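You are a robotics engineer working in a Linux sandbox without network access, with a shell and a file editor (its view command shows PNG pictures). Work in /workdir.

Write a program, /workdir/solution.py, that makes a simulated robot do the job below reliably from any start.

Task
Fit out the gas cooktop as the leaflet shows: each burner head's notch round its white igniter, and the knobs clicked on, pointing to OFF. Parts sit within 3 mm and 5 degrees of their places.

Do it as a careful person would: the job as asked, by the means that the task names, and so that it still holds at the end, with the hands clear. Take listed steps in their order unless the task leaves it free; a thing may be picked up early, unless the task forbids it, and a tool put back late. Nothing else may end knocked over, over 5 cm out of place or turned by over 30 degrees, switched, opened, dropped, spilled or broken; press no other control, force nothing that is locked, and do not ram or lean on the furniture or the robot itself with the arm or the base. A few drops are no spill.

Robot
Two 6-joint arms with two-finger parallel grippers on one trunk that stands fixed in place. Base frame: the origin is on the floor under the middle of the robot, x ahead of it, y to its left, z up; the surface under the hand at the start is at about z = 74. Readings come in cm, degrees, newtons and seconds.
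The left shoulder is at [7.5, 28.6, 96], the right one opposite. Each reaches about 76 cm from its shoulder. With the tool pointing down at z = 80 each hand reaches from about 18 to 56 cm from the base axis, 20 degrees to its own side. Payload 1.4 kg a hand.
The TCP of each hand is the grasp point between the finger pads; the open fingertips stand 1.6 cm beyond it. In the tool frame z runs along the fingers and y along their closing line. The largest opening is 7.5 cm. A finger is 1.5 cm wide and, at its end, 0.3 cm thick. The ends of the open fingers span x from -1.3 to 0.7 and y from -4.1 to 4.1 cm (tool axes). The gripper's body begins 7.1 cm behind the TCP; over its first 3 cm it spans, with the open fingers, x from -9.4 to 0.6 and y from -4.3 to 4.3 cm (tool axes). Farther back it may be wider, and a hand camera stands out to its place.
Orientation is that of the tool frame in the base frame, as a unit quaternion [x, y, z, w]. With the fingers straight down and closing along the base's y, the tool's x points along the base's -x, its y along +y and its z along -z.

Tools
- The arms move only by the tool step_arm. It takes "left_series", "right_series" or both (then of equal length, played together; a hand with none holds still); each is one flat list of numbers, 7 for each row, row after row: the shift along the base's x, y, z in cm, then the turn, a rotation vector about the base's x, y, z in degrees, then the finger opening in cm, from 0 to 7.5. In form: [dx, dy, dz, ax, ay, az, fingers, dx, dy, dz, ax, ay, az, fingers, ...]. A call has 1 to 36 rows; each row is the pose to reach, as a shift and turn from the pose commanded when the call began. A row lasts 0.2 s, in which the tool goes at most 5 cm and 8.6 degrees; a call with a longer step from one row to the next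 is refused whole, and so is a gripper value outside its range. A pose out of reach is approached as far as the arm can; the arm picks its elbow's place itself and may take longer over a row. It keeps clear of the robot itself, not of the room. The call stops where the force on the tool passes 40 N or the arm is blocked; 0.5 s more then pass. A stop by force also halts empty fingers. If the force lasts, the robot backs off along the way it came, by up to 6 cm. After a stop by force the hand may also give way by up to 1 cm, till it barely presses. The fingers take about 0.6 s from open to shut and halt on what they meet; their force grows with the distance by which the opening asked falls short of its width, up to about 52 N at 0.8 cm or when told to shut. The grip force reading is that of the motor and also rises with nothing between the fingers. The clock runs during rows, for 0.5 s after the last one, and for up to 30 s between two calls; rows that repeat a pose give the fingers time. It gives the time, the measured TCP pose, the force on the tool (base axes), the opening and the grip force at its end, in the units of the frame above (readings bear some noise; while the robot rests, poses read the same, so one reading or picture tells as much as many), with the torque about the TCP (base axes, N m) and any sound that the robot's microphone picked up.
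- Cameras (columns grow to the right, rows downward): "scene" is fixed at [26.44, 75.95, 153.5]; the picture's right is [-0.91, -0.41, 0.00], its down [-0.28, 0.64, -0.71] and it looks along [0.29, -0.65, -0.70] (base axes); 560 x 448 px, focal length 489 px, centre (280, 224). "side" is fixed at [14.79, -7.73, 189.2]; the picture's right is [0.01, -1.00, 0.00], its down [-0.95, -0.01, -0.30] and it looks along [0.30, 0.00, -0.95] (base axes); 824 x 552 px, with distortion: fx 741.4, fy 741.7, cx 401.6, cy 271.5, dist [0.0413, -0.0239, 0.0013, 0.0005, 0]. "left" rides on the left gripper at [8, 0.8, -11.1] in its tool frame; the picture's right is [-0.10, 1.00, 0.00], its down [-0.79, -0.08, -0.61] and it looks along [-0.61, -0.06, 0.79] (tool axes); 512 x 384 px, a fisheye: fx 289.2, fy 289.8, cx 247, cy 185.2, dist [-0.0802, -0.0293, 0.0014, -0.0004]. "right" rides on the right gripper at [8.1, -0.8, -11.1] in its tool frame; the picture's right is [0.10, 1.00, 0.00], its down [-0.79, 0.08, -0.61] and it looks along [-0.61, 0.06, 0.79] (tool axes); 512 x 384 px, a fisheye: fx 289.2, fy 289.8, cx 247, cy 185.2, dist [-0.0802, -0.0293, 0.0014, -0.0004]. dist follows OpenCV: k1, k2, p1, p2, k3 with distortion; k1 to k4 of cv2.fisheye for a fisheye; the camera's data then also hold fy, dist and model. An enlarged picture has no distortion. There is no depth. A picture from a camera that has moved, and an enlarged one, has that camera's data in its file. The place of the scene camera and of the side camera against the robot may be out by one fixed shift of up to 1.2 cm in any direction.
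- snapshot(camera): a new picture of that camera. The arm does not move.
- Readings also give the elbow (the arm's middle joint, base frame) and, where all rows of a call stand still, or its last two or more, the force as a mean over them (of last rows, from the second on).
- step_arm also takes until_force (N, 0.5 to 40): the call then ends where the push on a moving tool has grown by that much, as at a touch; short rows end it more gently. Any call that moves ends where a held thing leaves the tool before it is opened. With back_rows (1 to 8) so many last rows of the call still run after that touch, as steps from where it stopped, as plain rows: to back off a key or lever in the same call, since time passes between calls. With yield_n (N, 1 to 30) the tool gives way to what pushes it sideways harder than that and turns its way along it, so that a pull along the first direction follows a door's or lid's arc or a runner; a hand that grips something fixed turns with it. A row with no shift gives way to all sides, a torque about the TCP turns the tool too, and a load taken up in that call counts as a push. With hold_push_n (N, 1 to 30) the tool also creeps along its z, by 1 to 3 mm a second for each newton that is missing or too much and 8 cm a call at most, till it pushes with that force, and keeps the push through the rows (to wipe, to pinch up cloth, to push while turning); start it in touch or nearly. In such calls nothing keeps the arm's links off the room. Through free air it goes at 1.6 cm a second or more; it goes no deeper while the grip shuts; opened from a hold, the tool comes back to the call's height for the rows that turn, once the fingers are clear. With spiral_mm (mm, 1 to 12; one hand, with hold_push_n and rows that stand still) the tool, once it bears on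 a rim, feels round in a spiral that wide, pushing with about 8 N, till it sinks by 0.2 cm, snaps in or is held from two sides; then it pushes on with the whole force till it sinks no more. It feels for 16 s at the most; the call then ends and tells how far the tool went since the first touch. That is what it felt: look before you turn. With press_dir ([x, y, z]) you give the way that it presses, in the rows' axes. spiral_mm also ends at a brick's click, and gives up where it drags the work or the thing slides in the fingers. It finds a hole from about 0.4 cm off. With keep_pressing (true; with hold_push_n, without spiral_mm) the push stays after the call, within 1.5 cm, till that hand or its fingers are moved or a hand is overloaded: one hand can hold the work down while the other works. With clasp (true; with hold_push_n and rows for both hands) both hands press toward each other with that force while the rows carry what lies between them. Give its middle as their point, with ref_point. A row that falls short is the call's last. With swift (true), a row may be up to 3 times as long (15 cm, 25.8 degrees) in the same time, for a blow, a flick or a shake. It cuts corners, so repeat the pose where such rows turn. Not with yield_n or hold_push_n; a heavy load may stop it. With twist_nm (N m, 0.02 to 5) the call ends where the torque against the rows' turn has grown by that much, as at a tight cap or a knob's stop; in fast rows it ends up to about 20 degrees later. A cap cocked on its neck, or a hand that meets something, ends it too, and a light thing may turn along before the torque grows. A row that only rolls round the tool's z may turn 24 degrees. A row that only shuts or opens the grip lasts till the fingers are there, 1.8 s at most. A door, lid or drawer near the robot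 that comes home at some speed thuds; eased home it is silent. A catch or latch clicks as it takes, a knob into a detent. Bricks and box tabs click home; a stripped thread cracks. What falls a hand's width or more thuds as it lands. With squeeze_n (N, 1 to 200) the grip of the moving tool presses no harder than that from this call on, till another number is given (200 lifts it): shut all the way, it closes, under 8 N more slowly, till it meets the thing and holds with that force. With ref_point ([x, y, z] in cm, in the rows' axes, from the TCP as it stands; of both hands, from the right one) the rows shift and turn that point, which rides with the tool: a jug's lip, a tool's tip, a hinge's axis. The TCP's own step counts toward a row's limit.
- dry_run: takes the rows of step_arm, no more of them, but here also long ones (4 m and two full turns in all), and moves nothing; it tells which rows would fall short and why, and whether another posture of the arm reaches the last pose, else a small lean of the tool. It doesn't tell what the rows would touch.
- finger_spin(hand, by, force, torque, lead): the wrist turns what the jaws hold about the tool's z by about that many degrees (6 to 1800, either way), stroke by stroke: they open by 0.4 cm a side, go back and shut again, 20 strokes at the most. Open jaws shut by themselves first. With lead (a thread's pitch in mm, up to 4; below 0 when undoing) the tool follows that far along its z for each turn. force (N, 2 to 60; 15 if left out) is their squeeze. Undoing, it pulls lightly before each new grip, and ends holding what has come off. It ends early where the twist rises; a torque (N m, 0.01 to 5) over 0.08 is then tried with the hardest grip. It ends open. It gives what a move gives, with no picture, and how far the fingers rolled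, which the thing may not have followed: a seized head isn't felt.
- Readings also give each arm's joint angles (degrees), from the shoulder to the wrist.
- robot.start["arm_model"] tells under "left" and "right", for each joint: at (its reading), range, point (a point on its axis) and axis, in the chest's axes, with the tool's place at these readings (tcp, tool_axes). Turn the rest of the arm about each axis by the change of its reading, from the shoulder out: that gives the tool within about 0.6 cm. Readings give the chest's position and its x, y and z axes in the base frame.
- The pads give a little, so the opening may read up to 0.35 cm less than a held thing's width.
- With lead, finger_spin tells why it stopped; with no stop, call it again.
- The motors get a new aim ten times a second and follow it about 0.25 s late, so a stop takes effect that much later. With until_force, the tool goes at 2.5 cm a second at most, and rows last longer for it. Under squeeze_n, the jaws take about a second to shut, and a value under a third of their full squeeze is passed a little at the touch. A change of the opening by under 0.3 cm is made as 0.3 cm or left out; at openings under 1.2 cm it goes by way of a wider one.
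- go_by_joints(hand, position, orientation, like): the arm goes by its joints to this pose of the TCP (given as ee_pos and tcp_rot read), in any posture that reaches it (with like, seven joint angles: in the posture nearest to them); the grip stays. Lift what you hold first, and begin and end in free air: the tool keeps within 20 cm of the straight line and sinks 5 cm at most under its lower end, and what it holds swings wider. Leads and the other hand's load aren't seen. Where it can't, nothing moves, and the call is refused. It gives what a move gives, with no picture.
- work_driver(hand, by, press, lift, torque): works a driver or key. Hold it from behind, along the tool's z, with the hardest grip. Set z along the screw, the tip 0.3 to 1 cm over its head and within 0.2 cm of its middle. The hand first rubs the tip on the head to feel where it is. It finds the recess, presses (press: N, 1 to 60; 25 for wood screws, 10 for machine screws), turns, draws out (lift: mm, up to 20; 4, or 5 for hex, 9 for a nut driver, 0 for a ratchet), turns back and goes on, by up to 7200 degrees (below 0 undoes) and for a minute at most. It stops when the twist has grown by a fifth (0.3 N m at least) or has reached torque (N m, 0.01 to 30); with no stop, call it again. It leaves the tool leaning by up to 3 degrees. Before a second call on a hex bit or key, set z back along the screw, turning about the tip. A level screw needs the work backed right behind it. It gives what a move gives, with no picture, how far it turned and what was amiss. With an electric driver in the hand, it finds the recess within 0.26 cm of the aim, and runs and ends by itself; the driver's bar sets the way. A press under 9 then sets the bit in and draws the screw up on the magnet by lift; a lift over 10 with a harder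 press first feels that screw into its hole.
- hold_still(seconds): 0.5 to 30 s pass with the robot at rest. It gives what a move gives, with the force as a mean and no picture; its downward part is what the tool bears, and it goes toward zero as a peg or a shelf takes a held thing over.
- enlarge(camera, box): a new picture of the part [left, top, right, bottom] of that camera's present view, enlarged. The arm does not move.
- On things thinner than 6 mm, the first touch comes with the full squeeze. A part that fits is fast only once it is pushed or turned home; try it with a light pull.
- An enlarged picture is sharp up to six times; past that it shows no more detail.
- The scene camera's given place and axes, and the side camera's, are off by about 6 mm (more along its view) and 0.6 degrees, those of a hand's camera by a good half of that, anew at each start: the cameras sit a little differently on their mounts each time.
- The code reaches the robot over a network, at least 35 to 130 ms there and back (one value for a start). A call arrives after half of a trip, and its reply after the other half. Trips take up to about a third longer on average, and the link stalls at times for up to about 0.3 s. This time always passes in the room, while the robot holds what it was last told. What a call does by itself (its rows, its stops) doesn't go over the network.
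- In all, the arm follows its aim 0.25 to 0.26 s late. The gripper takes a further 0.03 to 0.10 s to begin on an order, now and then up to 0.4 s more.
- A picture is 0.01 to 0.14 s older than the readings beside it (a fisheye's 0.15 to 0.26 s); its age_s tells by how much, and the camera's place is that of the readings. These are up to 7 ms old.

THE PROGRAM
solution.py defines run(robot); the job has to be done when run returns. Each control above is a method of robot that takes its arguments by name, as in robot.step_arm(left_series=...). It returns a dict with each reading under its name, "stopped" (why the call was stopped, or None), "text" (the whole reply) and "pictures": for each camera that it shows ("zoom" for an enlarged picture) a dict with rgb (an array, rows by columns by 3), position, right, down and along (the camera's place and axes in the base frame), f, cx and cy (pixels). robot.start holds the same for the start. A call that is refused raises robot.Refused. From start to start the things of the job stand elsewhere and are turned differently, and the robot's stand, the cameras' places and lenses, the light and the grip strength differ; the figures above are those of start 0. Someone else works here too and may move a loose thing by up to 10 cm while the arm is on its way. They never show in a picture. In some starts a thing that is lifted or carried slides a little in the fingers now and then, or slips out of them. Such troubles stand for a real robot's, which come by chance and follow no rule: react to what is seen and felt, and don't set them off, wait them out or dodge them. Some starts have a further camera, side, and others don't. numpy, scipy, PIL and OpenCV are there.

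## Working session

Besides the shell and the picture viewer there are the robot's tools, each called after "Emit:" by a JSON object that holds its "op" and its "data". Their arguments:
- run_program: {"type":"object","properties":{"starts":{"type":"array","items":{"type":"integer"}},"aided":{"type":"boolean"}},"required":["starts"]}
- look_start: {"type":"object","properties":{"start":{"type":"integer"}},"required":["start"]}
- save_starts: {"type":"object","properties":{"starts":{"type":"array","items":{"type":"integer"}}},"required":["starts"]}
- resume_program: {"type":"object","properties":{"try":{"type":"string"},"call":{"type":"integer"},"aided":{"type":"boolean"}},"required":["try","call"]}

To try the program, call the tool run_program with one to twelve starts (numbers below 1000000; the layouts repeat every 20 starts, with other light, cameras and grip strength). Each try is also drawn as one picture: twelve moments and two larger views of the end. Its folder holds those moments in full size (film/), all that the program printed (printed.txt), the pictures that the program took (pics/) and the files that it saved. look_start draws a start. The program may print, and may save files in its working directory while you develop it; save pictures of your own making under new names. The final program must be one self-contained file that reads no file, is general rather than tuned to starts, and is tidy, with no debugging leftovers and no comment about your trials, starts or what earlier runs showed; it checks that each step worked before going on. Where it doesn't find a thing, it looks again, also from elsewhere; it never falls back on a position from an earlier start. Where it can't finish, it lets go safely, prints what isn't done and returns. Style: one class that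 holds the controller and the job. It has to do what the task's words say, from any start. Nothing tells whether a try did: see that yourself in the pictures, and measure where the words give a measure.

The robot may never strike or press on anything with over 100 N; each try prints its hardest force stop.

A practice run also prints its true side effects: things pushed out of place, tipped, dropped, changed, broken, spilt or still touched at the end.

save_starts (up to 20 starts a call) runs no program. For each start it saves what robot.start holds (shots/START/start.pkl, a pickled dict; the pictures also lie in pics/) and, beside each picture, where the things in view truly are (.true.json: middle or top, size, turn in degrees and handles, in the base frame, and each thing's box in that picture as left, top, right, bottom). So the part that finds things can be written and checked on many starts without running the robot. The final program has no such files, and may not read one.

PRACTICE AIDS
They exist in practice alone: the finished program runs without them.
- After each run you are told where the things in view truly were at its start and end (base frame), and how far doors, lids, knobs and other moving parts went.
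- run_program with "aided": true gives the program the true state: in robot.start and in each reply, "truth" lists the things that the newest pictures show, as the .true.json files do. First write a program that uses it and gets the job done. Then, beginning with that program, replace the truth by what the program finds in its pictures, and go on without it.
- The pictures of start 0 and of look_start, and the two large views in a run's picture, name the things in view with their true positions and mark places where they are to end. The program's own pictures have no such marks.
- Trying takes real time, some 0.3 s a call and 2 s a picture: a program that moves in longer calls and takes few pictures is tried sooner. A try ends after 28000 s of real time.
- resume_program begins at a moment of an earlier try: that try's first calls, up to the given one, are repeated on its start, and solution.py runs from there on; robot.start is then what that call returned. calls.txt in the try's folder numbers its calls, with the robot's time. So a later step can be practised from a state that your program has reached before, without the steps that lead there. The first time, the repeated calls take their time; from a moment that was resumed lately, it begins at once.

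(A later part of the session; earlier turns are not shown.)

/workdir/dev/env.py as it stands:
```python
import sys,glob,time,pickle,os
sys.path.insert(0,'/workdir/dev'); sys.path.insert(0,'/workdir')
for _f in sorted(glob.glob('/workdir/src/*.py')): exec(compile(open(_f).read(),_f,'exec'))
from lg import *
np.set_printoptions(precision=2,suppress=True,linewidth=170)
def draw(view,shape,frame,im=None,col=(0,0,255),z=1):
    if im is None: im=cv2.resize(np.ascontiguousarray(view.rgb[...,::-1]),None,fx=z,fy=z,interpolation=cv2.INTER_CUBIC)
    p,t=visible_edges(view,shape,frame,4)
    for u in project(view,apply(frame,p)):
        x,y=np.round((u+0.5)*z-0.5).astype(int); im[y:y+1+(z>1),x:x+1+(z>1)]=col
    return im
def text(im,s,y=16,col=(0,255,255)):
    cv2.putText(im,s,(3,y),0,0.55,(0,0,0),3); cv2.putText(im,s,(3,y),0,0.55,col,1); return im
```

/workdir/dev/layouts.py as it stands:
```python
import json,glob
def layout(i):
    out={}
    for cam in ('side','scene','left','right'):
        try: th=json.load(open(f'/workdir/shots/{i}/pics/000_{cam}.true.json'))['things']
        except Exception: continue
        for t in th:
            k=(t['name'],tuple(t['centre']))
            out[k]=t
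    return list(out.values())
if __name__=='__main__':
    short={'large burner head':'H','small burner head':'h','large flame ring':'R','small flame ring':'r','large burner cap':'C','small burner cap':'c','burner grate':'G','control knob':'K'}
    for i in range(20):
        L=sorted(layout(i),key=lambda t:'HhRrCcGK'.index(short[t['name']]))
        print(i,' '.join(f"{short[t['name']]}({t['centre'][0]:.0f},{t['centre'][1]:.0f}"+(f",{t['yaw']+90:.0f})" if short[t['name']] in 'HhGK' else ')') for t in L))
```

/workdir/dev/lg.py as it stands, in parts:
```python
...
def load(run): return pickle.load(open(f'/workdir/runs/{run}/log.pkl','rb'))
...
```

```bash
cd /workdir; sed -n 330,600p src/g_job.py
```

```text
    def examine(self, camera, thing, guess):
        """Look closely for a thing near a pose. Gives the fit, unless it is poor or another's."""
        kind = thing.kind
        view = self.photograph(camera, around(kind.shape, guess, 1.5), thing)
        doubt = FALLEN if thing.fallen else ON_TABLE * ([1, 1, 6, 2, 2, 1] if camera in SIDES else 1)
        if thing.fallen and self.over_cooktop(guess):
            middle = apply(guess, kind.shape.middle)
            guess = shifted(guess, along_sight(view, middle, middle[2] + PLATE + 1) - middle)
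        fit = self.fit_part(view, kind, guess, doubt, 60 if thing.fallen else 8)
        if fit.score < 0.5:
            return None
        for rival in ROUND_KINDS if kind.is_round and not thing.fallen else []:
            start = along_sight(view, apply(fit.pose, kind.shape.middle),
                                fit.pose[2, 3] + rival.shape.middle[2]) - rival.shape.middle
            if rival is not kind and merit(self.fit_part(view, rival, pose(start), doubt, 3)) > merit(fit):
                return None
        fit.pose = self.grounded(view, kind, fit.pose, thing.fallen)
        return fit

    def survey(self, camera, centres, things):
        """Seek things in a camera's view of square tiles. Gives those that were not found."""
        plans = [(centre, plan_view(self.photograph(camera, square(centre, 19)), centre, 24, 10))
                 for centre in centres if self.in_view(camera, centre)]
        missing = []
        for thing in things:
            shape, fits = thing.kind.shape, []
            leads = [lead for centre, plan in plans for rotation in postures(thing.kind, thing.fallen)
                     for lead in scan(plan, shape, resting(shape, centre, rotation), 12.5, 3)]
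            taken = [apply(other.pose, other.kind.shape.middle) for other in self.parts
                     if other is not thing and other.pose is not None and not other.seat]
            tried = []
            for score, frame in sorted(leads, key=lambda lead: -lead[0]):
                middle = apply(frame, shape.middle)
                if any(norm(middle - place) < 2 for place in taken) or any(
                        norm(middle - place) < 2 and axis @ frame[:3, 2] > 0.8 for place, axis in tried):
                    continue
                tried.append((middle, frame[:3, 2]))
                fit = self.examine(camera, thing, frame)
                fits += [fit] if fit else []
                if (fits and not thing.fallen) or score < 0.2 or len(tried) == 7:
                    break
            if fits:
                thing.pose, thing.lost = max(fits, key=lambda fit: fit.score).pose, False
            else:
                missing.append(thing)
        return missing

    def lookout(self, hand, heading, tilt):
        """Raise a hand to where its camera overlooks the table."""
        heading *= SIDES[hand]
        self.take_turn(hand)
        self.travel(hand, tool_pose(shoulder(hand) + turn(UP * heading) @ [32, 0, 8], heading, tilt))

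    def search(self, things):
        """Seek things all over the table, with one camera after another."""
        for hand in SIDES:
            self.park(hand)
        for camera in self.room_cameras:
            if things and (camera in self.registered or self.register(camera)):
                things = self.survey(camera, TILES, things)
        for heading, tilt in ((-35, 40), (10, 40), (-40, 5), (15, 5)):
            for hand in SIDES:
                if any(thing is not self.strip for thing in things):
                    self.lookout(hand, heading, tilt)
                    self.register(hand)
                    things = self.survey(hand, TILES, things)

    def check_table(self):
        """Make sure that the loose parts still lie where they were, and seek those that do not."""
        cameras = [camera for camera in self.room_cameras if camera in self.registered]
        doubtful = self.loose_parts()
        for camera in cameras:
            if any(not part.lost for part in doubtful):
                view = self.photograph(camera, np.vstack([around(part.kind.shape, part.pose, 2)
                                                          for part in doubtful]))
                doubtful = [part for part in doubtful if part.lost or refine(
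                    view, part.kind.shape, part.pose, part.pose, ON_TABLE).score < 0.45]
        for hand in SIDES if any(part.lost for part in doubtful) else ():
            self.park(hand)
        for part in doubtful:
            place = [(*part.pose[:2, 3], TABLE)]
            if all(self.survey(camera, place, [part]) for camera in cameras) and part.lost:
                part.pose = None
        missing = [part for part in self.parts if part.pose is None]
        if missing:
            self.search(missing)

    def sight_cooktop(self, hand, doubt, view=None):
        """Measure the hand against the cooktop, in a new view or a given one; tell if that worked."""
        view = view or self.photograph(hand)
        view.screens = self.screens(hand, self.cooktop)
        fit = find(view, COOKTOP.shape, self.cooktop.pose, doubt, 100 if doubt is ROUGH else 8)
        if fit.score < 0.4 or fit.count < 50:
            return False
        self.correct_arm(hand, fit.pose, self.cooktop.pose)
        return True

    def sight_part(self, hand, part, doubt):
        """Measure the hand against a part at rest. Gives how far that has moved, or None.

        A part on the cooktop is itself measured against the cooktop.
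        """
        kind, before = part.kind, part.pose
        on_cooktop = self.over_cooktop(before)
        view = self.photograph(hand, around(kind.shape, before, 2.2 if on_cooktop
                                            else 0.3 + 2.5 * doubt[0]), part)
        fit = self.fit_part(view, kind, before, doubt, 100 if doubt[0] > 0.5 else 20)
        if fit.score < 0.45:
            return None
        part.pose, in_tool = fit.pose, inverse(self.tool(hand)) @ fit.pose
        if on_cooktop and (self.sight_cooktop(hand, FINE, view) or self.sight_cooktop(hand, ROUGH)):
            part.pose = self.tool(hand) @ in_tool
            return 0.0
        shift = (fit.pose - before)[:3, 3] * [1, 1, 0]
        shift *= norm(shift) > 2 * doubt[0]
        part.pose = shifted(before, shift) @ level_pose((0, 0, 0), yaw_of(inverse(before) @ fit.pose))
        self.correct_arm(hand, fit.pose, part.pose)
        return norm(shift)

    def sight_held(self, seat_pose=None):
        """Measure how the held part sits in the fingers. Gives the view that was used."""
        self.check_grip()
        part, guess = self.held, self.held_pose()
        for scale in (1, 2.5):
            points = around(part.kind.shape, guess, 0.8 * scale)
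            if seat_pose is not None:
                points = np.vstack([points, around(part.kind.shape, seat_pose, 2.2)])
            view = self.photograph(part.hand, points, part)
            fit = self.fit_part(view, part.kind, guess, IN_GRIP * scale, int(25 * scale ** 2))
            if fit.score > 0.5 - 0.05 * scale:
                part.grasp = inverse(fit.pose) @ self.tool(part.hand)
                return view
        raise RuntimeError(f"the {part.kind.name} is not seen in the fingers")

    def sight_both(self, goal):
        """Measure the held part and the cooktop in one view."""
        view, hand = self.sight_held(goal), self.held.hand
        if not (self.sight_cooktop(hand, CLOSE, view) or self.sight_cooktop(hand, ROUGH)):
            raise RuntimeError("the cooktop is not seen past the held part")

    # ----- Planning -------------------------------------------------------------------------

    def seat_pose(self, seat):
        return self.cooktop.pose @ seat.offset

    def is_filled(self, seat):
        return any(part.seat is seat for part in self.parts)

    def loose_parts(self):
        return [part for part in self.parts if part.pose is not None and not part.seat]

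    def tool_costs(self, kind, centre, tools, blocks):
        """What speaks against tool poses at a part whose foot is at `centre`; first axis: hand."""
        room = np.array([np.minimum(*(joint_room(hand, self.as_read(
            pose(UP * rise) @ tools, self.error_near(hand, pose(centre)))) for rise in (0, 4)))
            for hand in SIDES])
        beside, above = gaps(centre, blocks)
        under = (norm(blocks[:, :2] - centre[:2]) < 2.9) & (blocks[:, 2] == 0) & (above > -2.1)
        reached = room.max(0) > 3
        free = np.zeros(tools.shape[:-2])
        free[reached] = clearance(tools[reached], opening_for(kind), blocks[(beside < 22) & ~under])
        costs = 10 * np.exp((3 - np.maximum(room, 0)) / 8) + 10 * np.exp((0.3 - free) / 0.35)
        return np.where((room > 3) & (free > 0.3), costs, np.inf)

    def grasp_costs(self, kind, frame, blocks):
        """What speaks against each grasp, by hand, grip, heading and tilt, on a part in this pose."""
        return self.tool_costs(kind, frame[:3, 3], frame @ grasps_of(kind)[0], blocks)

    def pick_costs(self, part, blocks, grasps=None):
        """As grasp_costs, for a part where it lies; grasps that failed on it count against their like."""
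        grasps, costs = grasps_of(part.kind) if grasps is None else (grasps, 0)
        tools = part.pose @ grasps
        costs = costs + self.tool_costs(part.kind, part.pose[:3, 3], tools, blocks)
        for hand, tool in part.failed_grasps:
            costs[list(SIDES).index(hand)] += 8 * np.exp(-(pose_distance(tools, tool) / 4) ** 2)
        slant = abs(tools[..., 2, 1])
        return np.where(slant < (0.2 if part.kind.is_round else 0.4), costs + 20 * slant, np.inf)

    @staticmethod
    def free_spots(kind, blocks):
        radius = norm(outline_points(kind)).max()
        return [spot for spot in np.array(FREE_SPOTS)
                if spot[0] > 24 + radius and gaps(spot, blocks[:-1])[0].min() > radius + 2.5]

    def plan(self, part, seat, direct=True):
        """The next carry of a part: into its seat, or to a spot where it can be gripped anew."""
        kind, blocks, goal = part.kind, self.obstacles([part]), self.seat_pose(seat)
        grasps, grasp_cost = grasps_of(kind)
        source = self.pick_costs(part, blocks)
        if not np.isfinite(source).any():
            return self.plan_righting(part, blocks)
        best = SimpleNamespace(cost=np.inf)

        def by_turn(frame, steps):
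            costs = self.grasp_costs(kind, frame, blocks)
            return np.array([np.roll(costs, -step, axis=-2) for step in steps])

        def consider(costs, goals, final):
            index = np.unravel_index(np.argmin(costs), costs.shape)
            if costs[index] < best.cost:
                vars(best).update(cost=costs[index], part=part, goal=goals[index[0]], final=final,
                                  hand=list(SIDES)[index[1]], grasp=grasps[index[2:]])

        steps = [yaw // 10 for yaw in kind.yaws or HEADINGS]
        target = by_turn(goal, steps)
        if direct:
            consider(source + target, goal @ TURNS[steps], True)
        detour = 7 + 10 * part.set_downs
        for spot in self.free_spots(kind, blocks) if best.cost > detour + 2 else ():
            table = by_turn(pose(spot), range(len(TURNS)))
            rest = np.minimum((table + target.min(0) + grasp_cost).min((1, 2, 3, 4), keepdims=True),
                              60 + norm(spot - [36, 0, TABLE]))
            way = norm(spot - part.pose[:3, 3]) + norm(spot - goal[:3, 3])
            consider(source + table + rest + detour + 0.03 * way, pose(spot) @ TURNS, False)
        return best

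    def plan_set_down(self, part, hand, grasp):
        """Where a part, gripped like this, is best put on the table, as nearly upright as may be."""
        kind, blocks = part.kind, self.obstacles([part])
        lean = wrap(np.degrees(np.arctan2(*inverse(grasp)[[0, 2], 2] * [-1, -1])))
        tilts = {0} if abs(lean) < 50 else set(range(0, 91, 6))
        leans = [turn(grasp[:3, 1] * np.sign(lean) * tilt) for tilt in tilts]
        frames = np.array([TURNS @ resting(kind.shape, (0, 0, 0), each) for each in leans])
        best = SimpleNamespace(cost=np.inf)
        for spot in self.free_spots(kind, blocks):
            costs = self.tool_costs(kind, spot, pose(spot) @ frames @ grasp, blocks)
            costs = costs[list(SIDES).index(hand)] + 30 * np.arccos(frames[..., 2, 2].clip(-1, 1))
            costs += 0.1 * (norm(spot - part.pose[:3, 3]) + abs(spot[0] - 36))
            index = np.unravel_index(np.argmin(costs), costs.shape)
            if costs[index] < best.cost:
                best = SimpleNamespace(cost=costs[index], part=part, goal=pose(spot) @ frames[index],
                                       final=False, hand=hand, grasp=grasp)
        return best

    def plan_righting(self, part, blocks):
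        """A carry that turns a part which has fallen over towards upright."""
        best = SimpleNamespace(cost=np.inf)
        if part.kind.is_round and lean_of(part.pose) > 8:
            grasps = grasps_across(part.kind, part.pose)
            costs = self.pick_costs(part, blocks, grasps)
            ranks = costs + 30 * np.arccos(-grasps[:, 2, 2].clip(-1, 1))
            for hand, rank, cost in zip(SIDES, ranks, costs):
                move = self.plan_set_down(part, hand, grasps[np.argmin(rank)])
                move.cost += cost[np.argmin(rank)]
                best = min(best, move, key=lambda move: move.cost)
        return best

    def plan_clearing(self, part):
        return self.plan(part, next(seat for seat in self.seats if seat.kind is part.kind), False)

    def next_move(self, seat):
        """The carry that best serves to fill a seat."""
        parts = [part for part in self.loose_parts() if part.kind is seat.kind]
        others = [part for part in self.loose_parts() if part.kind is not seat.kind]
        twins = [other for other in self.seats
                 if other.kind is seat.kind and other is not seat and not self.is_filled(other)]

        def ease(part, leave_out=(), added=np.zeros((0, 7))):
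            return self.pick_costs(part, np.vstack([added, self.obstacles([part, *leave_out])])).min()

        def rank(part):
            ways = [norm((part.pose - self.seat_pose(each))[:3, 3]) for each in (seat, *twins)]
            return ways[0] - sum(ways[1:]) - 50 * self.over_cooktop(part.pose)

        filling = blocks_of(SimpleNamespace(kind=seat.kind, pose=self.seat_pose(seat)))
        moves = itertools.chain(
            (self.plan_clearing(other) for other in others
             if not other.set_downs and ease(other, added=filling) > ease(other) + 10),
            (self.plan(part, seat) for part in sorted(parts, key=rank)),
            (self.plan_clearing(other) for part in parts for other in others
             if ease(part, [other]) < ease(part)))
```

```bash
cd /workdir; sed -n 600,870p src/g_job.py; cat dev/tail.py
```

```text
             if ease(part, [other]) < ease(part)))
        return next((move for move in moves if np.isfinite(move.cost)), None)

    # ----- Handling -------------------------------------------------------------------------

    def pick(self, hand, part, grasp):
        """Bring the fingers round a part by sight, and grip it."""
        kind = part.kind
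        self.take_turn(hand)
        self.set_opening(hand, opening_for(kind))
        part.failed_grasps.append((hand, part.pose @ grasp))
        self.travel(hand, part.pose @ grasp)

        def sight(*doubts):
            for doubt in doubts:
                moved = self.sight_part(hand, part, doubt)
                if moved is not None:
                    break
            part.lost = moved is None
            if part.lost or moved > 1:
                raise RuntimeError(f"the {kind.name} is not where it was")

        sight(ROUGH, 1.8 * ROUGH)
        for _ in range(3):
            tips = apply(part.pose @ grasp, finger_points(0))[:, 2].min()
            over = UP * (height_span(kind.shape, part.pose)[1] + 0.7 - tips)
            self.come_down(hand, shifted(part.pose @ grasp, over))
            sight(FINE, ROUGH)
            if pose_distance(self.tool(hand), shifted(part.pose @ grasp, over)) < 0.35:
                break
        self.go(hand, part.pose @ grasp, until_force=15)
        sight(FINE, ROUGH)
        for _ in range(2):
            miss = (part.pose @ grasp - self.tool(hand))[:3, 3]
            if abs(miss[2]) > 0.12 or norm(miss) > 0.25:
                self.nudge(hand, miss)
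        if pose_distance(self.tool(hand), part.pose @ grasp) > 0.7:
            raise RuntimeError(f"the fingers do not get round the {kind.name}")
        part.hand, part.grasp = hand, inverse(part.pose) @ self.tool(hand)
        self.held = part
        self.set_opening(hand, 0.0)
        self.sight_held()
        part.failed_grasps.clear()

    def check_grip(self):
        part = self.held
        if not -0.55 < self.reading[part.hand + "_gripper_width"] - part.kind.width < 0.3:
            raise RuntimeError(f"the {part.kind.name} is not in the fingers")

    def release(self):
        """Let go of the held part where it is, and draw the fingers up off it."""
        part, hand = self.held, self.held.hand
        part.pose, self.held = self.held_pose(), None
        self.set_opening(hand, opening_for(part.kind))
        self.raise_tips(hand, height_span(part.kind.shape, part.pose)[1] + 1.5)

    def tip_height(self, hand):
        return apply(self.tool(hand), finger_points(0))[:, 2].min()

    def raise_tips(self, hand, height):
        for _ in range(4):
            if self.tip_height(hand) > height - 0.6:
                return
            self.nudge(hand, UP * (height - self.tip_height(hand)))
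        raise RuntimeError(f"the {hand} hand does not rise")

    def sink(self, hand, way):
        """Lower the hand in steps. Tells whether it went all the way; if not, it eases off."""
        top, asked, sunk = self.read_pose(hand)[2, 3], 0.0, 0.0
        while sunk < way - 0.06:
            step, before = np.clip(way - sunk + 0.08, 0.25, 0.5), sunk
            self.nudge(hand, -step * UP)
            asked, sunk = asked + step, top - self.read_pose(hand)[2, 3]
            if asked - sunk > 0.6 and sunk - before < step / 2:
                self.nudge(hand, UP * (asked - sunk - 0.15))
                return False
        return True

    def set_down(self, spot):
        """Stand the held part on the table."""
        part, hand = self.held, self.held.hand
        self.travel(hand, spot @ part.grasp)
        self.check_grip()
        height = 0.7 if self.sight_cooktop(hand, ROUGH) else 1.6
        self.sight_held()
        self.come_down(hand, shifted(spot @ part.grasp, UP * height))
        if self.sink(hand, height + 2):
            raise RuntimeError("the table does not take the part's weight")
        self.sight_held()
        landed = self.held_pose()
        foot = height_span(part.kind.shape, landed)[0]
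        self.correct_arm(hand, landed, shifted(landed, UP * (TABLE - foot)))
        self.release()
        part.pose = level_pose((*part.pose[:2, 3], TABLE), yaw_of(part.pose))
        part.set_downs += 1
        part.lost = part.fallen = lean_of(spot) > 8 or self.sight_part(hand, part, FINE) is None

    def line_up(self, goal, height):
        """Bring the held part to a height straight over its goal, by sight."""
        part = self.held
        for attempt in range(6):
            target = matched(part.kind, goal, self.held_pose())
            self.check_room(target)
            self.come_down(part.hand, shifted(target @ part.grasp, UP * (height + 0.3 * (attempt == 0))))
            self.sight_both(goal)
            rise = self.held_pose()[2, 3] - goal[2, 3]
            miss = misfit(part.kind, self.held_pose(), shifted(target, UP * rise))
            if miss < (0.09 if part.kind.is_round else 0.16) + 0.03 * attempt:
                return
        if miss > 0.45:
            raise RuntimeError(f"the {part.kind.name} cannot be lined up")

    def check_room(self, goal):
        """A part that has shifted in the fingers may leave the gripper no room at its goal."""
        part = self.held
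        blocks = self.obstacles([part])
        aside = (norm(blocks[:, :2] - goal[:2, 3]) > 2.9) | (blocks[:, 2] > 0)
        if clearance(goal @ part.grasp, part.kind.width, blocks[aside]) <= 0:
            raise RuntimeError(f"the {part.kind.name} has shifted too far in the fingers")

    def lower(self, goal):
        """Lower the held part onto its goal as far as it follows; give how high it stays."""
        self.sink(self.held.hand, self.held_pose()[2, 3] - goal[2, 3])
        self.sight_both(goal)
        return self.held_pose()[2, 3] - goal[2, 3]

    def press_home(self, goal):
        """Push the held knob down, a little harder each time, till it clicks; then ease off."""
        hand = self.held.hand
        top, rest = self.read_pose(hand)[2, 3], self.reading[hand + "_contact_force"][2]
        way = push = 0.0
        while "snap" not in str(self.sounds) and push < 35 and way < 5:
            step = 0.35 if push < 22 else 0.15
            self.nudge(hand, -step * UP)
            way, push = way + step, self.reading[hand + "_contact_force"][2] - rest
        self.nudge(hand, UP * max(0, way - (top - self.read_pose(hand)[2, 3]) / 2))
        self.sight_both(goal)
        if "snap" not in str(self.sounds) and self.held_pose()[2, 3] - goal[2, 3] > 0.08:
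            raise RuntimeError("the knob does not click on")

    def insert(self, seat, goal):
        """Put the held part into its seat by sight, let go, and look how it sits."""
        part, hand = self.held, self.held.hand
        self.travel(hand, goal @ part.grasp)
        self.sight_held()
        if not (self.sight_cooktop(hand, ROUGH) or self.sight_cooktop(hand, 1.8 * ROUGH)):
            raise RuntimeError("the cooktop is not seen past the held part")
        for _ in range(3):
            self.line_up(goal, seat.depth + 0.35)
            self.sounds.clear()
            if self.lower(goal) < (0.8 if part.kind is KNOB else 0.2):
                break
            self.raise_tips(hand, self.tip_height(hand) + seat.depth + 1)
        else:
            raise RuntimeError(f"the {part.kind.name} does not go in")
        if part.kind is KNOB:
            self.press_home(goal)
        self.release()
        part.lost = part.fallen = all(self.sight_part(hand, part, doubt) is None
                                      for doubt in (FINE, ROUGH))
        self.note_seated(part, seat)

    def note_seated(self, part, seat):
        goal = self.seat_pose(seat)
        goals = [goal @ level_pose((0, 0, 0), yaw) for yaw in part.kind.yaws or [0]]
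        if not part.lost and min(misfit(part.kind, part.pose, matched(part.kind, goal, part.pose))
                                 for goal in goals) < 0.28:
            part.seat, part.fallen = seat, False

    def recover(self):
        """After a step went wrong: put down what is held, and draw the hands up clear of the work."""
        part = self.held
        try:
            if part:
                self.check_grip()
                part.pose = self.held_pose()
                move = self.plan_set_down(part, part.hand, part.grasp)
                if np.isfinite(move.cost):
                    self.set_down(move.goal)
        except self.troubles as trouble:
            print("Putting down failed:", trouble)
        steps = [self.give_up_held] if self.held else []
        steps += [lambda hand=hand: self.back_off(hand) for hand in SIDES if hand not in self.parked]
        for step in steps:
            try:
                step()
            except self.troubles as trouble:
                print("Getting clear failed:", trouble)

    def give_up_held(self):
        """Let go of a part that has slipped or cannot be carried on, as low down as may be."""
        part = self.held
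        part.lost = part.fallen = True
        try:
            if self.reading[part.hand + "_gripper_width"] > 0.3:
                self.sink(part.hand, 20)
        finally:
            self.release()

    def back_off(self, hand):
        """Rise over whatever lies near, even a part that has fallen on top of it."""
        beside, above = gaps(self.tool(hand)[:3, 3], self.obstacles())
        near = self.tool(hand)[2, 3] - above[beside < 5].min()
        self.raise_tips(hand, min(near, TABLE + 12) + 3)

    # ----- The job --------------------------------------------------------------------------

    def prepare(self):
        """Calibrate the cameras and find the cooktop, the parts and what stands in the way."""
        for hand in SIDES:
            self.calibrate_camera(hand)
            self.park(hand)
        for camera in self.room_cameras:
            if self.register(camera) and self.leaflet.pose is None:
                self.locate_leaflet(camera)
        for hand in SIDES:
            for heading, tilt in ((-35, 45), (-25, 30), (-45, 55)):
                self.lookout(hand, heading, tilt)
                if self.register(hand):
                    if self.leaflet.pose is None:
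                        self.locate_leaflet(hand)
                    break
        if self.cooktop.pose is None:
            raise RuntimeError("the cooktop was not found")
        if self.leaflet.pose is None:
            self.leaflet.pose = self.cooktop.pose @ pose((10, 0, -PLATE))
        self.search([self.strip, *self.parts])

    def fill(self, seat):
        """Carry parts till the seat is filled, or it is clear that this will not work."""
        for _ in range(10):
            try:
                self.check_table()
                move = self.next_move(seat)
                if move is None:
                    return
                self.pick(move.hand, move.part, move.grasp)
                if move.final:
                    self.insert(seat, move.goal)
                else:
                    self.set_down(move.goal)
            except self.troubles as trouble:
                print("Trying again:", trouble)
                self.recover()
            if self.is_filled(seat):
                return

    def run(self):
        self.prepare()
        for seat in self.seats:
            if seat.below is None or self.is_filled(seat.below):
                self.fill(seat)
        for hand in SIDES:
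            self.park(hand)
        for seat in self.seats:
            if not self.is_filled(seat):
                print(f"Not done: {seat.place} has no {seat.kind.name}.")


def run(robot):
    CooktopJob(robot).run()


# ================= DEV HARNESS =================
import pickle as _pk, time as _tm, traceback as _tb, functools as _ft
np.set_printoptions(precision=2,suppress=True,linewidth=200)
_D=SimpleNamespace(depth=0,n=0,job=None,truth=[],fits=[],t0=_tm.time(),f=None)
def _say(*a):
    if _D.f is None: _D.f=open('notes.txt','a')
    print(f'[{_D.n}]'+' '*_D.depth,*a,file=_D.f,flush=True)
def _P(F):
    if F is None: return 'None'
    if F[2,2]<-0.2: return f"T({F[0,3]:.2f},{F[1,3]:.2f},{F[2,3]:.2f} h{np.degrees(np.arctan2(-F[0,1],F[1,1])):.1f} t{180-lean_of(F):.1f})"
    return f"({F[0,3]:.2f},{F[1,3]:.2f},{F[2,3]:.2f} y{yaw_of(F):.1f} l{lean_of(F):.1f})"
def _A(a):
    if isinstance(a,np.ndarray) and a.shape==(4,4): return _P(a)
    if a is ROUGH: return 'ROUGH'
    if a is FINE: return 'FINE'
    if isinstance(a,SimpleNamespace):
        if hasattr(a,'cost'): return f'move {a.cost:.1f}'+(f' {a.hand} {_P(a.part.pose@a.grasp)} -> {_P(a.goal@a.grasp)} final={a.final}' if np.isfinite(a.cost) else '')
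        if hasattr(a,'kind'): return a.kind.name
        if hasattr(a,'name'): return a.name
        return 'ns'
    if isinstance(a,(float,np.floating)): return f'{a:.2f}'
    if isinstance(a,list): return f'[{len(a)}]'
    return str(a)
class _Rob:
    def __init__(s,r): s._r=r; s.start=r.start; s.Refused=r.Refused
    def __getattr__(s,name):
        fn=getattr(s._r,name)
        def call(**kw):
            r=fn(**kw); _D.n+=1
            if r.get('truth'): _D.truth=r['truth']
            if name not in('enlarge','snapshot'):
                h='left' if 'left_series' in kw or kw.get('hand')=='left' else 'right'
                rows=np.reshape(kw.get(h+'_series',[0]*7),(-1,7))
                extra=[l for l in r['text'].split('\n') if l.strip() and not l.startswith(('left_','right_','chest','clock','truth')) and 'joints allow' not in l]
                p0=np.array(_D.job.reading[h+'_ee_pos']); 
                if h+'_ee_pos' in r: _say(f" ~{h[0]} n{len(rows)} d{rows[-1,:3]} r{norm(rows[-1,3:6]):.1f} got{np.array(r[h+'_ee_pos'])-p0} F{np.array(r[h+'_contact_force'])} w{r[h+'_gripper_width']}/{r[h+'_finger_force']}",{k:v for k,v in kw.items() if 'series' not in k} or '',r['stopped'] or '',' | '.join(extra)[:300])
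            return r
        return call
def _wrap(name,enter=True):
    fn=getattr(CooktopJob,name)
    def w(self,*a,**k):
        if enter: _say(name,*map(_A,a)); _D.depth+=1
        try: r=fn(self,*a,**k)
        except RuntimeError as e:
            if not getattr(e,'told',0): _say('!! TROUBLE in',name,e); e.told=1
            raise
        finally:
            if enter: _D.depth-=1
        if name=='correct_arm':
            e=self.arm_error[a[0]]; _say(' err',e[:3,3],turn_of(e[:3,:3]))
        elif name=='sight_held':
            G=inverse(self.held.grasp); _say(' held',_P(self.held_pose()),'in tool',G[:3,3],G[:3,2],_T(self.held))
        elif name=='examine': _say('examine',a[0],_A(a[1]),_P(a[2]),'->',r and (_P(r.pose),round(r.score,2),_T(a[1],r.pose)))
        elif name in('insert','set_down'): _say(' =>',[(p.kind.name,_P(p.pose),bool(p.seat),_T(p)) for p in self.parts if p is _D.last])
        elif r is not None and name not in('photograph',): _say(' ->' if enter else name,_A(r))
        if name=='pick': _D.last=a[1]
        return r
    setattr(CooktopJob,name,w)
def _T(part,F=None):
    F=part.pose if F is None else F
    if part is _D.job.held: F=_D.job.held_pose()
    if F is None: return ''
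    c=apply(F,part.kind.shape.middle); T=[t for t in _D.truth if t['name']==part.kind.name]
    if not T: return ''
    t=min(T,key=lambda t:norm(c-t['centre']))
    return f"truth{np.array(t['centre'])-c} y{wrap(t['yaw']+90):.0f} l{t['tilt']}"
for _n in 'calibrate_camera register locate_leaflet survey search check_table pick set_down insert line_up lower sink release press_home recover fill travel give_up_held'.split():
    if hasattr(CooktopJob,_n): _wrap(_n)
for _n in 'correct_arm sight_held examine next_move'.split(): _wrap(_n,False)
_NAMES={id(k.shape):k.name for k in ROUND_KINDS+[GRATE,STRIP,LEAFLET,COOKTOP,COOKTOP_OUTLINE]}
_photo=CooktopJob.photograph
def _ph(self,*a,**k):
    v=_photo(self,*a,**k); v.n=_D.n; return v
CooktopJob.photograph=_ph
def _rec(views,shape,guess,doubt,tries,f):
    nm=_NAMES.get(id(shape),'fingers')
    scr=lambda v:[(_NAMES.get(id(s)) or s,F) for s,F in v.screens]
    _D.fits.append(dict(n=_D.n,name=nm,views=[dict(n=v.n,frame=v.frame,f=v.f,centre=v.centre,screens=scr(v)) for v in views],guess=guess,doubt=np.array(doubt),tries=tries,fit=f,truth=_D.truth,shape=shape if nm=='fingers' else None))
    return nm
_find=find
def find(view,shape,guess,doubt,tries=40):
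    t=_tm.time(); f=_find(view,shape,guess,doubt,tries); nm=_rec([view],shape,guess,doubt,tries,f)
    d=inverse(guess)@f.pose
    _say(f' find {nm} s{f.score:.2f} c{f.count:.0f} d{d[:3,3]} r{turn_of(d[:3,:3]).round(1)} {_tm.time()-t:.1f}s')
    return f
_by=best_yaw
def best_yaw(view,shape,frame):
    F,e=_by(view,shape,frame); _say(f' yaw {yaw_of(inverse(frame)@F):.0f} ev{e:.1f}'); return F,e
def run(robot):
    import os; _say(os.getcwd())
    job=_D.job=CooktopJob(_Rob(robot))
    try: DEV(job) if 'DEV' in globals() else job.run()
    except Exception: _say(_tb.format_exc()); print(_tb.format_exc()[-300:])
    finally:
        _pk.dump(_D.fits,open('fits.pkl','wb'))
        _pk.dump(dict(cooktop=job.cooktop.pose,leaflet=job.leaflet.pose,strip=job.strip.pose,parts=[p.pose for p in job.parts]),open('state.pkl','wb'))
        _say('END',f'{_tm.time()-_D.t0:.0f}s real, cpu {_tm.process_time():.0f}s')
```

```bash
cd /workdir; cat dev/tplan.py; cat dev/runlib.py; cat dev/sm.py; ls runs; for r in runs/013*; do echo $r; grep -B3 "examine .* \(burner head\|control knob\)" $r/notes.txt | grep "yaw\|examine" | head -24 | cut -c1-170; done | head -80
```

```text
exec(open('/workdir/dev/env.py').read())
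from layouts import layout
def hob_of(i,st):
    # cooktop and leaflet from the raw start pictures
    fn=f'/workdir/tmp/hobs_{i}.pkl'
    if os.path.exists(fn): return pickle.load(open(fn,'rb'))
    res=[];lv=[]
    for cam in('side','scene'):
        p=dict(st['pictures'][cam])
        if 'dist' in p:
            K=np.array([[p['f'],0,p['cx']],[0,p['fy'],p['cy']],[0,0,1]]); p['rgb']=cv2.undistort(p['rgb'],K,np.array(p['dist']))
        v=make_view(p,camera_frame(p)); c=np.array([60,0,TABLE+PLATE]); pl=plan_view(v,c,42,7)
        m=max(scan(pl,COOKTOP_OUTLINE.shape,level_pose(c,0),20,1),key=lambda m:m[0])
        f=find(v,COOKTOP_OUTLINE.shape,m[1],[1,1,1.0,.5,.5,1],20); res.append((f.score,f.pose,v))
    H=max(res,key=lambda r:r[0]+(0.2 if r is res[0] else 0))[1]; H=level_pose((*H[:2,3],77.4),0)
    for sc,P,v in res:
        v.frame=H@inverse(P)@v.frame
        f=find(v,LEAFLET.shape,H@pose((13,0,-PLATE)),[2.5,2,.1,.3,.5,5],80); lv.append(f)
    f=max(lv,key=lambda f:f.score); print('   leaflet',[round(f.score,2) for f in lv],(f.pose-H)[:3,3],round(yaw_of(f.pose)))
    pickle.dump((H,f.pose),open(fn,'wb')); return H,f.pose
def make_job(i):
    st=pickle.load(open(f'/workdir/shots/{i}/start.pkl','rb'))
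    j=CooktopJob(SimpleNamespace(start=st,Refused=KeyError)); j.cooktop.pose,j.leaflet.pose=hob_of(i,st); j.cooktop.pose[2,3]=TABLE+PLATE; j.strip.pose=j.cooktop.pose@pose((-12,31.5,-PLATE))
    for t in layout(i):
        p=next(p for p in j.parts if p.kind.name==t['name'] and p.pose is None); p.pose=level_pose((*t['centre'][:2],74),t['yaw']+90)
    return j
def desc(F): return f"({F[0,3]:.0f},{F[1,3]:.0f} h{np.degrees(np.arctan2(-F[0,1],F[1,1])):.0f} t{180-lean_of(F):.0f})"
if __name__=='__main__':
  for i in map(int,sys.argv[1:]):
    j=make_job(i); t=time.time(); out=[]
    for seat in j.seats:
        for k in range(5):
            m=j.next_move(seat)
            if m is None: out.append(f'{seat.kind.name}: IMPOSSIBLE'); break
            out.append(f"{m.part.kind.name[:1]+m.part.kind.name.split()[-1][0].upper()}:{m.hand[0]}{m.cost:.0f}t{180-lean_of(m.grasp):.0f}z{m.grasp[2,3]:.0f}"+('' if m.final else f'>({m.goal[0,3]:.0f},{m.goal[1,3]:.0f})'))
            m.part.pose=m.goal
            if m.final: m.part.seat=seat; break
            m.part.set_downs+=1
    print(i,j.cooktop.pose[:2,3].round(),f'{time.time()-t:.0f}s',' '.join(out),flush=True)
exec(open('/workdir/dev/env.py').read())
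KINDS={k.name:k for k in ROUND_KINDS+[GRATE,STRIP,LEAFLET,COOKTOP]}
def zooms(run):
    calls=[l.split() for l in open(f'/workdir/runs/{run}/calls.txt') if l[0].isdigit()]
    ns=[int(c[0]) for c in calls if c[3].startswith('enlarge')]
    fs=sorted(glob.glob(f'/workdir/runs/{run}/pics/*_zoom.png'),key=lambda s:int(os.path.basename(s).split('_')[0]))
    return dict(zip(ns[len(ns)-len(fs):],fs))
def fits(run): return pickle.load(open(f'/workdir/runs/{run}/fits.pkl','rb'))
def view_of(run,v,Z=None):
    Z=Z or zooms(run)
    rgb=cv2.imread(Z[v['n']])[...,::-1]
    return SimpleNamespace(rgb=np.ascontiguousarray(rgb),frame=v['frame'],f=v['f'],size=np.array(rgb.shape[1::-1]),centre=v['centre'],cache={},
        screens=[(KINDS[s].shape if isinstance(s,str) else s,F) for s,F in v['screens']],n=v['n'])
def shape_of(e): return e['shape'] or KINDS[e['name']].shape
def show(run,e,Z=None,raw=False):
    v=view_of(run,e['views'][0],Z)
    im=np.ascontiguousarray(v.rgb[...,::-1]).copy()
    if not raw: im=draw(v,shape_of(e),e['fit'].pose)
    return text(im,f"{run} {e['n']} {e['name']} s{e['fit'].score:.2f}")
# sm.py RUNPREFIX : summary of runs
import sys,glob,re
for d in sorted(sum((glob.glob(f'/workdir/runs/{a}*') for a in sys.argv[1:]),[])):
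    try: L=open(d+'/notes.txt').read().split('\n')
    except Exception: continue
    S=lambda s:s.replace('large ','L').replace('small ','s').replace('burner ','').replace('flame ','').replace('control ','')
    end=[l for l in L if ' END ' in l]; F=[]; low=[]; tr=[]; mv=[]
    for l in L:
        n=l[1:l.find(']')]
        m=re.search(r' F\[([^\]]*)\]',l)
        if m: F.append((round(sum(float(x)**2 for x in m.group(1).split())**.5),n))
        m=re.search(r'find (.*) s([\d.]+) c(\d+)',l)
        if m and int(n)>45 and float(m.group(2))<0.5: low.append(f'{n}:{S(m.group(1))}{m.group(2)[1:]}')
        if 'TROUBLE' in l: tr.append(n+':'+S(l.split('TROUBLE in ')[1])[:70].replace('the ',''))
        if 'Traceback' in l: tr.append(n+':CRASH')
        m=re.search(r'\]\s+(pick \w+ .*?) T\(',l)
        if m: mv.append(n+':'+S(m.group(1))[5]+S(m.group(1)).split()[-1][:2])
    print(d.split('/')[-1],end[0] if end else 'no end','maxF',sorted(F)[-3:])
    print('  picks',' '.join(mv))
    if low: print('  low',len(low),' '.join(low[:14]))
    for t in tr: print('  !',t)
002_start0
003_start0
004_start0
004_start11
004_start7
005_start0
005_start21
005_start42
005_start63
006_start15
006_start4
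006_start9
007_start17
008_start10
008_start17
009_start10
009_start17
009_start7
010_start17
011_start10
011_start17
011_start7
012_start7
013_start0
013_start14
013_start15
013_start17
013_start2
013_start9
runs/013_start0
[35]   examine side large burner head (46.29,25.09,74.00 y0.0 l0.0) -> ('(46.37,25.17,74.00 y132.9 l0.0)', np.float64(0.8), 'truth[-0.67 -0.37 -0.05] y133 l0')
[36]   examine side small burner head (41.89,1.07,74.00 y0.0 l0.0) -> ('(41.80,0.91,74.00 y-142.3 l0.0)', np.float64(0.76), 'truth[-0.5  -0.41 -0.05] y-142 l0')
[43]   examine side control knob (60.53,32.01,74.00 y0.0 l0.0) -> ('(60.53,31.94,74.00 y29.6 l0.0)', np.float64(0.91), 'truth[-0.83 -0.24 -0.01] y30 l0')
[44]   examine side control knob (44.11,41.90,74.00 y0.0 l0.0) -> ('(44.03,41.85,74.00 y-82.4 l0.0)', np.float64(0.88), 'truth[-0.83 -0.35 -0.01] y-82 l0')
[79]     yaw 132 ev33.9
[79]    examine side large burner head (46.63,25.31,74.00 y0.0 l0.0) -> ('(46.59,25.34,74.00 y130.7 l0.0)', np.float64(0.82), 'truth[-0.69 -0.34 -0.05] y131 l0')
[80]     yaw -76 ev17.4
[80]    examine side large burner head (47.92,26.35,75.98 y-144.0 l62.0) -> None
[81]     yaw 96 ev30.1
[81]    examine side large burner head T(46.08,24.72,77.05 h48.0 t25.0) -> ('T(46.71,25.48,76.52 h-49.0 t0.6)', np.float64(0.6), 'truth[-0.82 -0.47 -0.07] y131 l0')
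[82]     yaw 68 ev14.8
[82]    examine side large burner head T(45.06,24.48,77.40 h24.0 t60.0) -> None
[83]     yaw -98 ev7.5
[83]    examine side large burner head (46.56,26.99,75.98 y-96.0 l62.0) -> None
[84]     yaw 92 ev12.5
[84]    examine side large burner head T(45.91,23.89,77.40 h72.0 t60.0) -> None
[85]     yaw 98 ev0.8
[85]    examine side large burner head T(45.90,26.23,77.05 h-96.0 t25.0) -> None
[174]    examine side control knob (51.15,34.73,74.00 y0.0 l0.0) -> None
[175]    examine side control knob (43.44,29.19,74.00 y0.0 l0.0) -> None
[176]    examine side control knob (35.52,41.06,74.00 y0.0 l0.0) -> None
[178]    examine scene control knob (44.03,42.05,74.00 y0.0 l0.0) -> ('(43.95,42.09,74.00 y-82.3 l0.0)', np.float64(0.89), 'truth[-0.75 -0.59 -0.01] y-82 l0')
[214]     yaw 6 ev2.6
[214]    examine scene large burner head (40.20,12.52,74.00 y0.0 l0.0) -> ('(40.18,12.51,74.00 y50.6 l0.0)', np.float64(0.8), 'truth[-0.48 -0.41 -0.05] y51 l0')
runs/013_start14
[36]    yaw 122 ev3.8
[36]   examine side large burner head (45.49,-41.11,74.00 y0.0 l0.0) -> None
[37]   examine side large burner head (46.08,33.00,74.00 y0.0 l0.0) -> ('(46.10,33.00,74.00 y58.7 l0.0)', np.float64(0.7), 'truth[-0.3  -0.5   0.05] y59 l3')
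[38]   examine side small burner head (54.79,-44.87,74.00 y0.0 l0.0) -> None
[39]    yaw -42 ev-6.3
[39]   examine side small burner head (36.75,10.60,74.00 y0.0 l0.0) -> ('(36.66,10.62,74.00 y-41.4 l0.0)', np.float64(0.79), 'truth[-0.16 -0.52 -0.05] y-41 l0')
[46]   examine side control knob (35.17,19.51,74.00 y0.0 l0.0) -> ('(35.26,19.44,74.00 y-146.2 l0.0)', np.float64(0.78), 'truth[-0.16 -0.44 -0.01] y-146 l0')
[47]   examine side control knob (55.78,16.54,74.00 y0.0 l0.0) -> ('(55.76,16.54,74.00 y-162.6 l0.0)', np.float64(0.81), 'truth[-0.26 -0.44 -0.01] y-162 l0')
[346]     yaw 0 ev0.0
[346]    examine side control knob T(45.12,-1.61,76.84 h144.0 t25.0) -> ('T(45.63,-2.32,80.40 h146.2 t20.9)', np.float64(0.69), 'truth[-0.03 -0.33 -0.37] y0 l0')
[347]     yaw 0 ev0.0
[347]    examine side control knob T(37.24,-7.32,76.84 h144.0 t25.0) -> ('T(37.17,-7.15,76.78 h145.0 t18.5)', np.float64(0.78), 'truth[-0.13 -0.43 -0.43] y-83 l0')
[348]     yaw 0 ev0.0
[348]    examine side control knob T(36.95,-7.23,76.84 h24.0 t25.0) -> ('T(37.09,-7.33,76.71 h26.2 t15.2)', np.float64(0.6), 'truth[-0.6  -0.31 -0.35] y-83 l0')
[349]     yaw 0 ev0.0
[349]    examine side control knob T(44.96,-1.19,76.84 h-96.0 t25.0) -> None
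[350]     yaw 2 ev0.6
[350]    examine side control knob (44.55,-1.29,74.00 y0.0 l0.0) -> ('(45.38,-2.04,77.60 y0.5 l0.0)', np.float64(0.76), 'truth[-0.18 -0.46  0.09] y0 l0')
[351]     yaw -84 ev22.5
[351]    examine side control knob (36.63,-7.03,74.00 y0.0 l0.0) -> ('(36.83,-6.96,74.00 y-83.3 l0.0)', np.float64(0.86), 'truth[-0.13 -0.44 -0.01] y-83 l0')
[352]     yaw 0 ev0.0
[352]    examine side control knob T(37.08,-6.91,76.84 h-96.0 t25.0) -> ('T(37.16,-7.12,76.47 h-96.5 t2.2)', np.float64(0.73), 'truth[-0.44 -0.24 -0.07] y-83 l0')
runs/013_start15
[36]   examine side large burner head (39.71,-7.24,74.00 y0.0 l0.0) -> ('(39.61,-7.27,74.00 y-72.1 l0.0)', np.float64(0.74), 'truth[-0.91  0.37 -0.05] y-72 l0')
[37]   examine side small burner head (36.55,5.86,74.00 y0.0 l0.0) -> ('(36.47,5.77,74.00 y-45.6 l0.0)', np.float64(0.75), 'truth[-0.97  0.33 -0.05] y-45 l0')
[44]   examine side control knob (47.27,18.91,74.00 y0.0 l0.0) -> ('(47.26,18.79,74.00 y84.7 l0.0)', np.float64(0.88), 'truth[-1.06  0.41 -0.01] y85 l0')
[45]   examine side control knob (59.94,22.08,74.00 y0.0 l0.0) -> ('(59.90,22.07,74.00 y-13.7 l0.0)', np.float64(0.88), 'truth[-1.1   0.43 -0.01] y-14 l0')
runs/013_start17
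[36]    yaw -2 ev-5.6
[36]   examine side large burner head (50.04,37.75,74.00 y0.0 l0.0) -> ('(50.01,37.67,74.00 y-0.1 l0.0)', np.float64(0.74), 'truth[-0.11 -0.67  0.05] y-10 l2')
[37]    yaw -116 ev-6.0
[37]   examine side small burner head (46.88,53.22,74.00 y0.0 l0.0) -> ('(46.82,53.13,74.00 y64.0 l0.0)', np.float64(0.76), 'truth[-0.12 -0.73 -0.05] y64 l0')
[44]   examine side control knob (31.01,32.60,74.00 y0.0 l0.0) -> ('(30.95,32.59,74.00 y-80.5 l0.0)', np.float64(0.83), 'truth[-0.05 -0.59 -0.01] y-81 l0')
[45]   examine side control knob (31.60,10.80,74.00 y0.0 l0.0) -> ('(31.50,10.83,74.00 y-42.0 l0.0)', np.float64(0.87), 'truth[-0.1  -0.53 -0.01] y-42 l0')
[76]    examine side control knob (27.58,22.90,74.00 y0.0 l0.0) -> None
[77]    examine side control knob (20.66,26.06,74.00 y0.0 l0.0) -> None
[78]    examine side control knob (31.14,24.87,74.00 y0.0 l0.0) -> None
[80]    examine scene control knob (27.01,38.90,74.00 y0.0 l0.0) -> None
[81]     yaw -82 ev8.2
[81]    examine scene control knob (30.95,32.59,74.00 y0.0 l0.0) -> None
[116]    examine side control knob (21.80,23.10,74.00 y0.0 l0.0) -> None
[118]    examine scene control knob (43.12,11.22,74.00 y0.0 l0.0) -> None
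[119]    examine scene control knob (37.41,8.66,74.00 y0.0 l0.0) -> None
[148]    examine side control knob (30.35,25.86,74.00 y0.0 l0.0) -> None
[149]    examine side control knob (32.13,31.21,74.00 y0.0 l0.0) -> None
[150]    examine side control knob (20.06,26.85,74.00 y0.0 l0.0) -> None
[152]    examine scene control knob (32.13,31.61,74.00 y0.0 l0.0) -> None
[266]    examine side control knob (29.96,25.86,74.00 y0.0 l0.0) -> None
[267]    examine side control knob (20.06,26.66,74.00 y0.0 l0.0) -> None
[268]    examine side control knob (41.24,29.23,74.00 y0.0 l0.0) -> None
[270]     yaw -104 ev0.5
[270]    examine scene control knob (30.95,32.59,74.00 y0.0 l0.0) -> None
runs/013_start2
[36]   examine side large burner head (34.77,22.47,74.00 y0.0 l0.0) -> ('(34.67,22.42,74.00 y159.3 l0.0)', np.float64(0.74), 'truth[ 0.43  0.28 -0.05] y159 l0')
```

```bash
cd /workdir; python3 - <<'E'
import json,glob
for i in range(20):
    f=glob.glob(f'shots/{i}/pics/*scene*.true.json')[0]
    T=json.load(open(f))
    T=T if isinstance(T,list) else T.get('things',T)
    side=bool(glob.glob(f'shots/{i}/pics/*side.png'))
    print(i,'side' if side else 'NOSIDE',[(t['name'][:5],[round(x,1) for x in t['centre'][:2]],round(t['yaw'])) for t in T if 'knob' in t['name'] or 'cooktop' in t['name'] or 'hob' in t['name']])
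E
```

```text
0 side [('contr', [59.7, 31.7], -60), ('contr', [43.2, 41.5], -172)]
1 side [('contr', [55.5, 37.0], 124), ('contr', [66.3, 37.9], 176)]
2 side [('contr', [68.9, 18.8], -155), ('contr', [34.8, 30.7], -88)]
3 side [('contr', [41.7, 49.6], 71), ('contr', [28.6, 21.1], 54)]
4 side [('contr', [38.3, 11.6], 117), ('contr', [49.3, 47.4], 43)]
5 side [('contr', [69.4, 26.1], -93), ('contr', [40.6, 23.5], -11)]
6 side [('contr', [67.8, 23.7], -16), ('contr', [52.3, 26.4], 170)]
7 side [('contr', [51.4, 22.9], -160), ('contr', [46.3, 38.4], 71)]
8 side [('contr', [57.8, 19.2], -74), ('contr', [60.7, 29.2], 147)]
9 side [('contr', [68.2, -9.7], -169), ('contr', [32.9, 9.1], -93)]
10 side [('contr', [39.5, 22.9], 92), ('contr', [37.5, 30.4], -91)]
11 side [('contr', [35.7, 23.4], -140), ('contr', [53.5, 40.5], 40)]
12 side [('contr', [32.1, -0.7], 131), ('contr', [59.2, 43.1], -43)]
13 side [('contr', [41.3, 40.6], 88), ('contr', [28.0, 26.2], 29)]
14 side [('contr', [55.5, 16.1], 108), ('contr', [35.1, 19.0], 124)]
15 side [('contr', [58.8, 22.5], -104), ('contr', [46.2, 19.2], -5)]
16 side [('contr', [34.9, 18.1], 14), ('contr', [45.3, 39.3], -85)]
17 side [('contr', [31.4, 10.3], -132), ('contr', [30.9, 32.0], -171)]
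18 side [('contr', [31.8, 9.0], -86), ('contr', [40.5, 44.1], 116)]
19 side [('contr', [51.2, 39.5], 5), ('contr', [30.8, 16.4], -14)]
```

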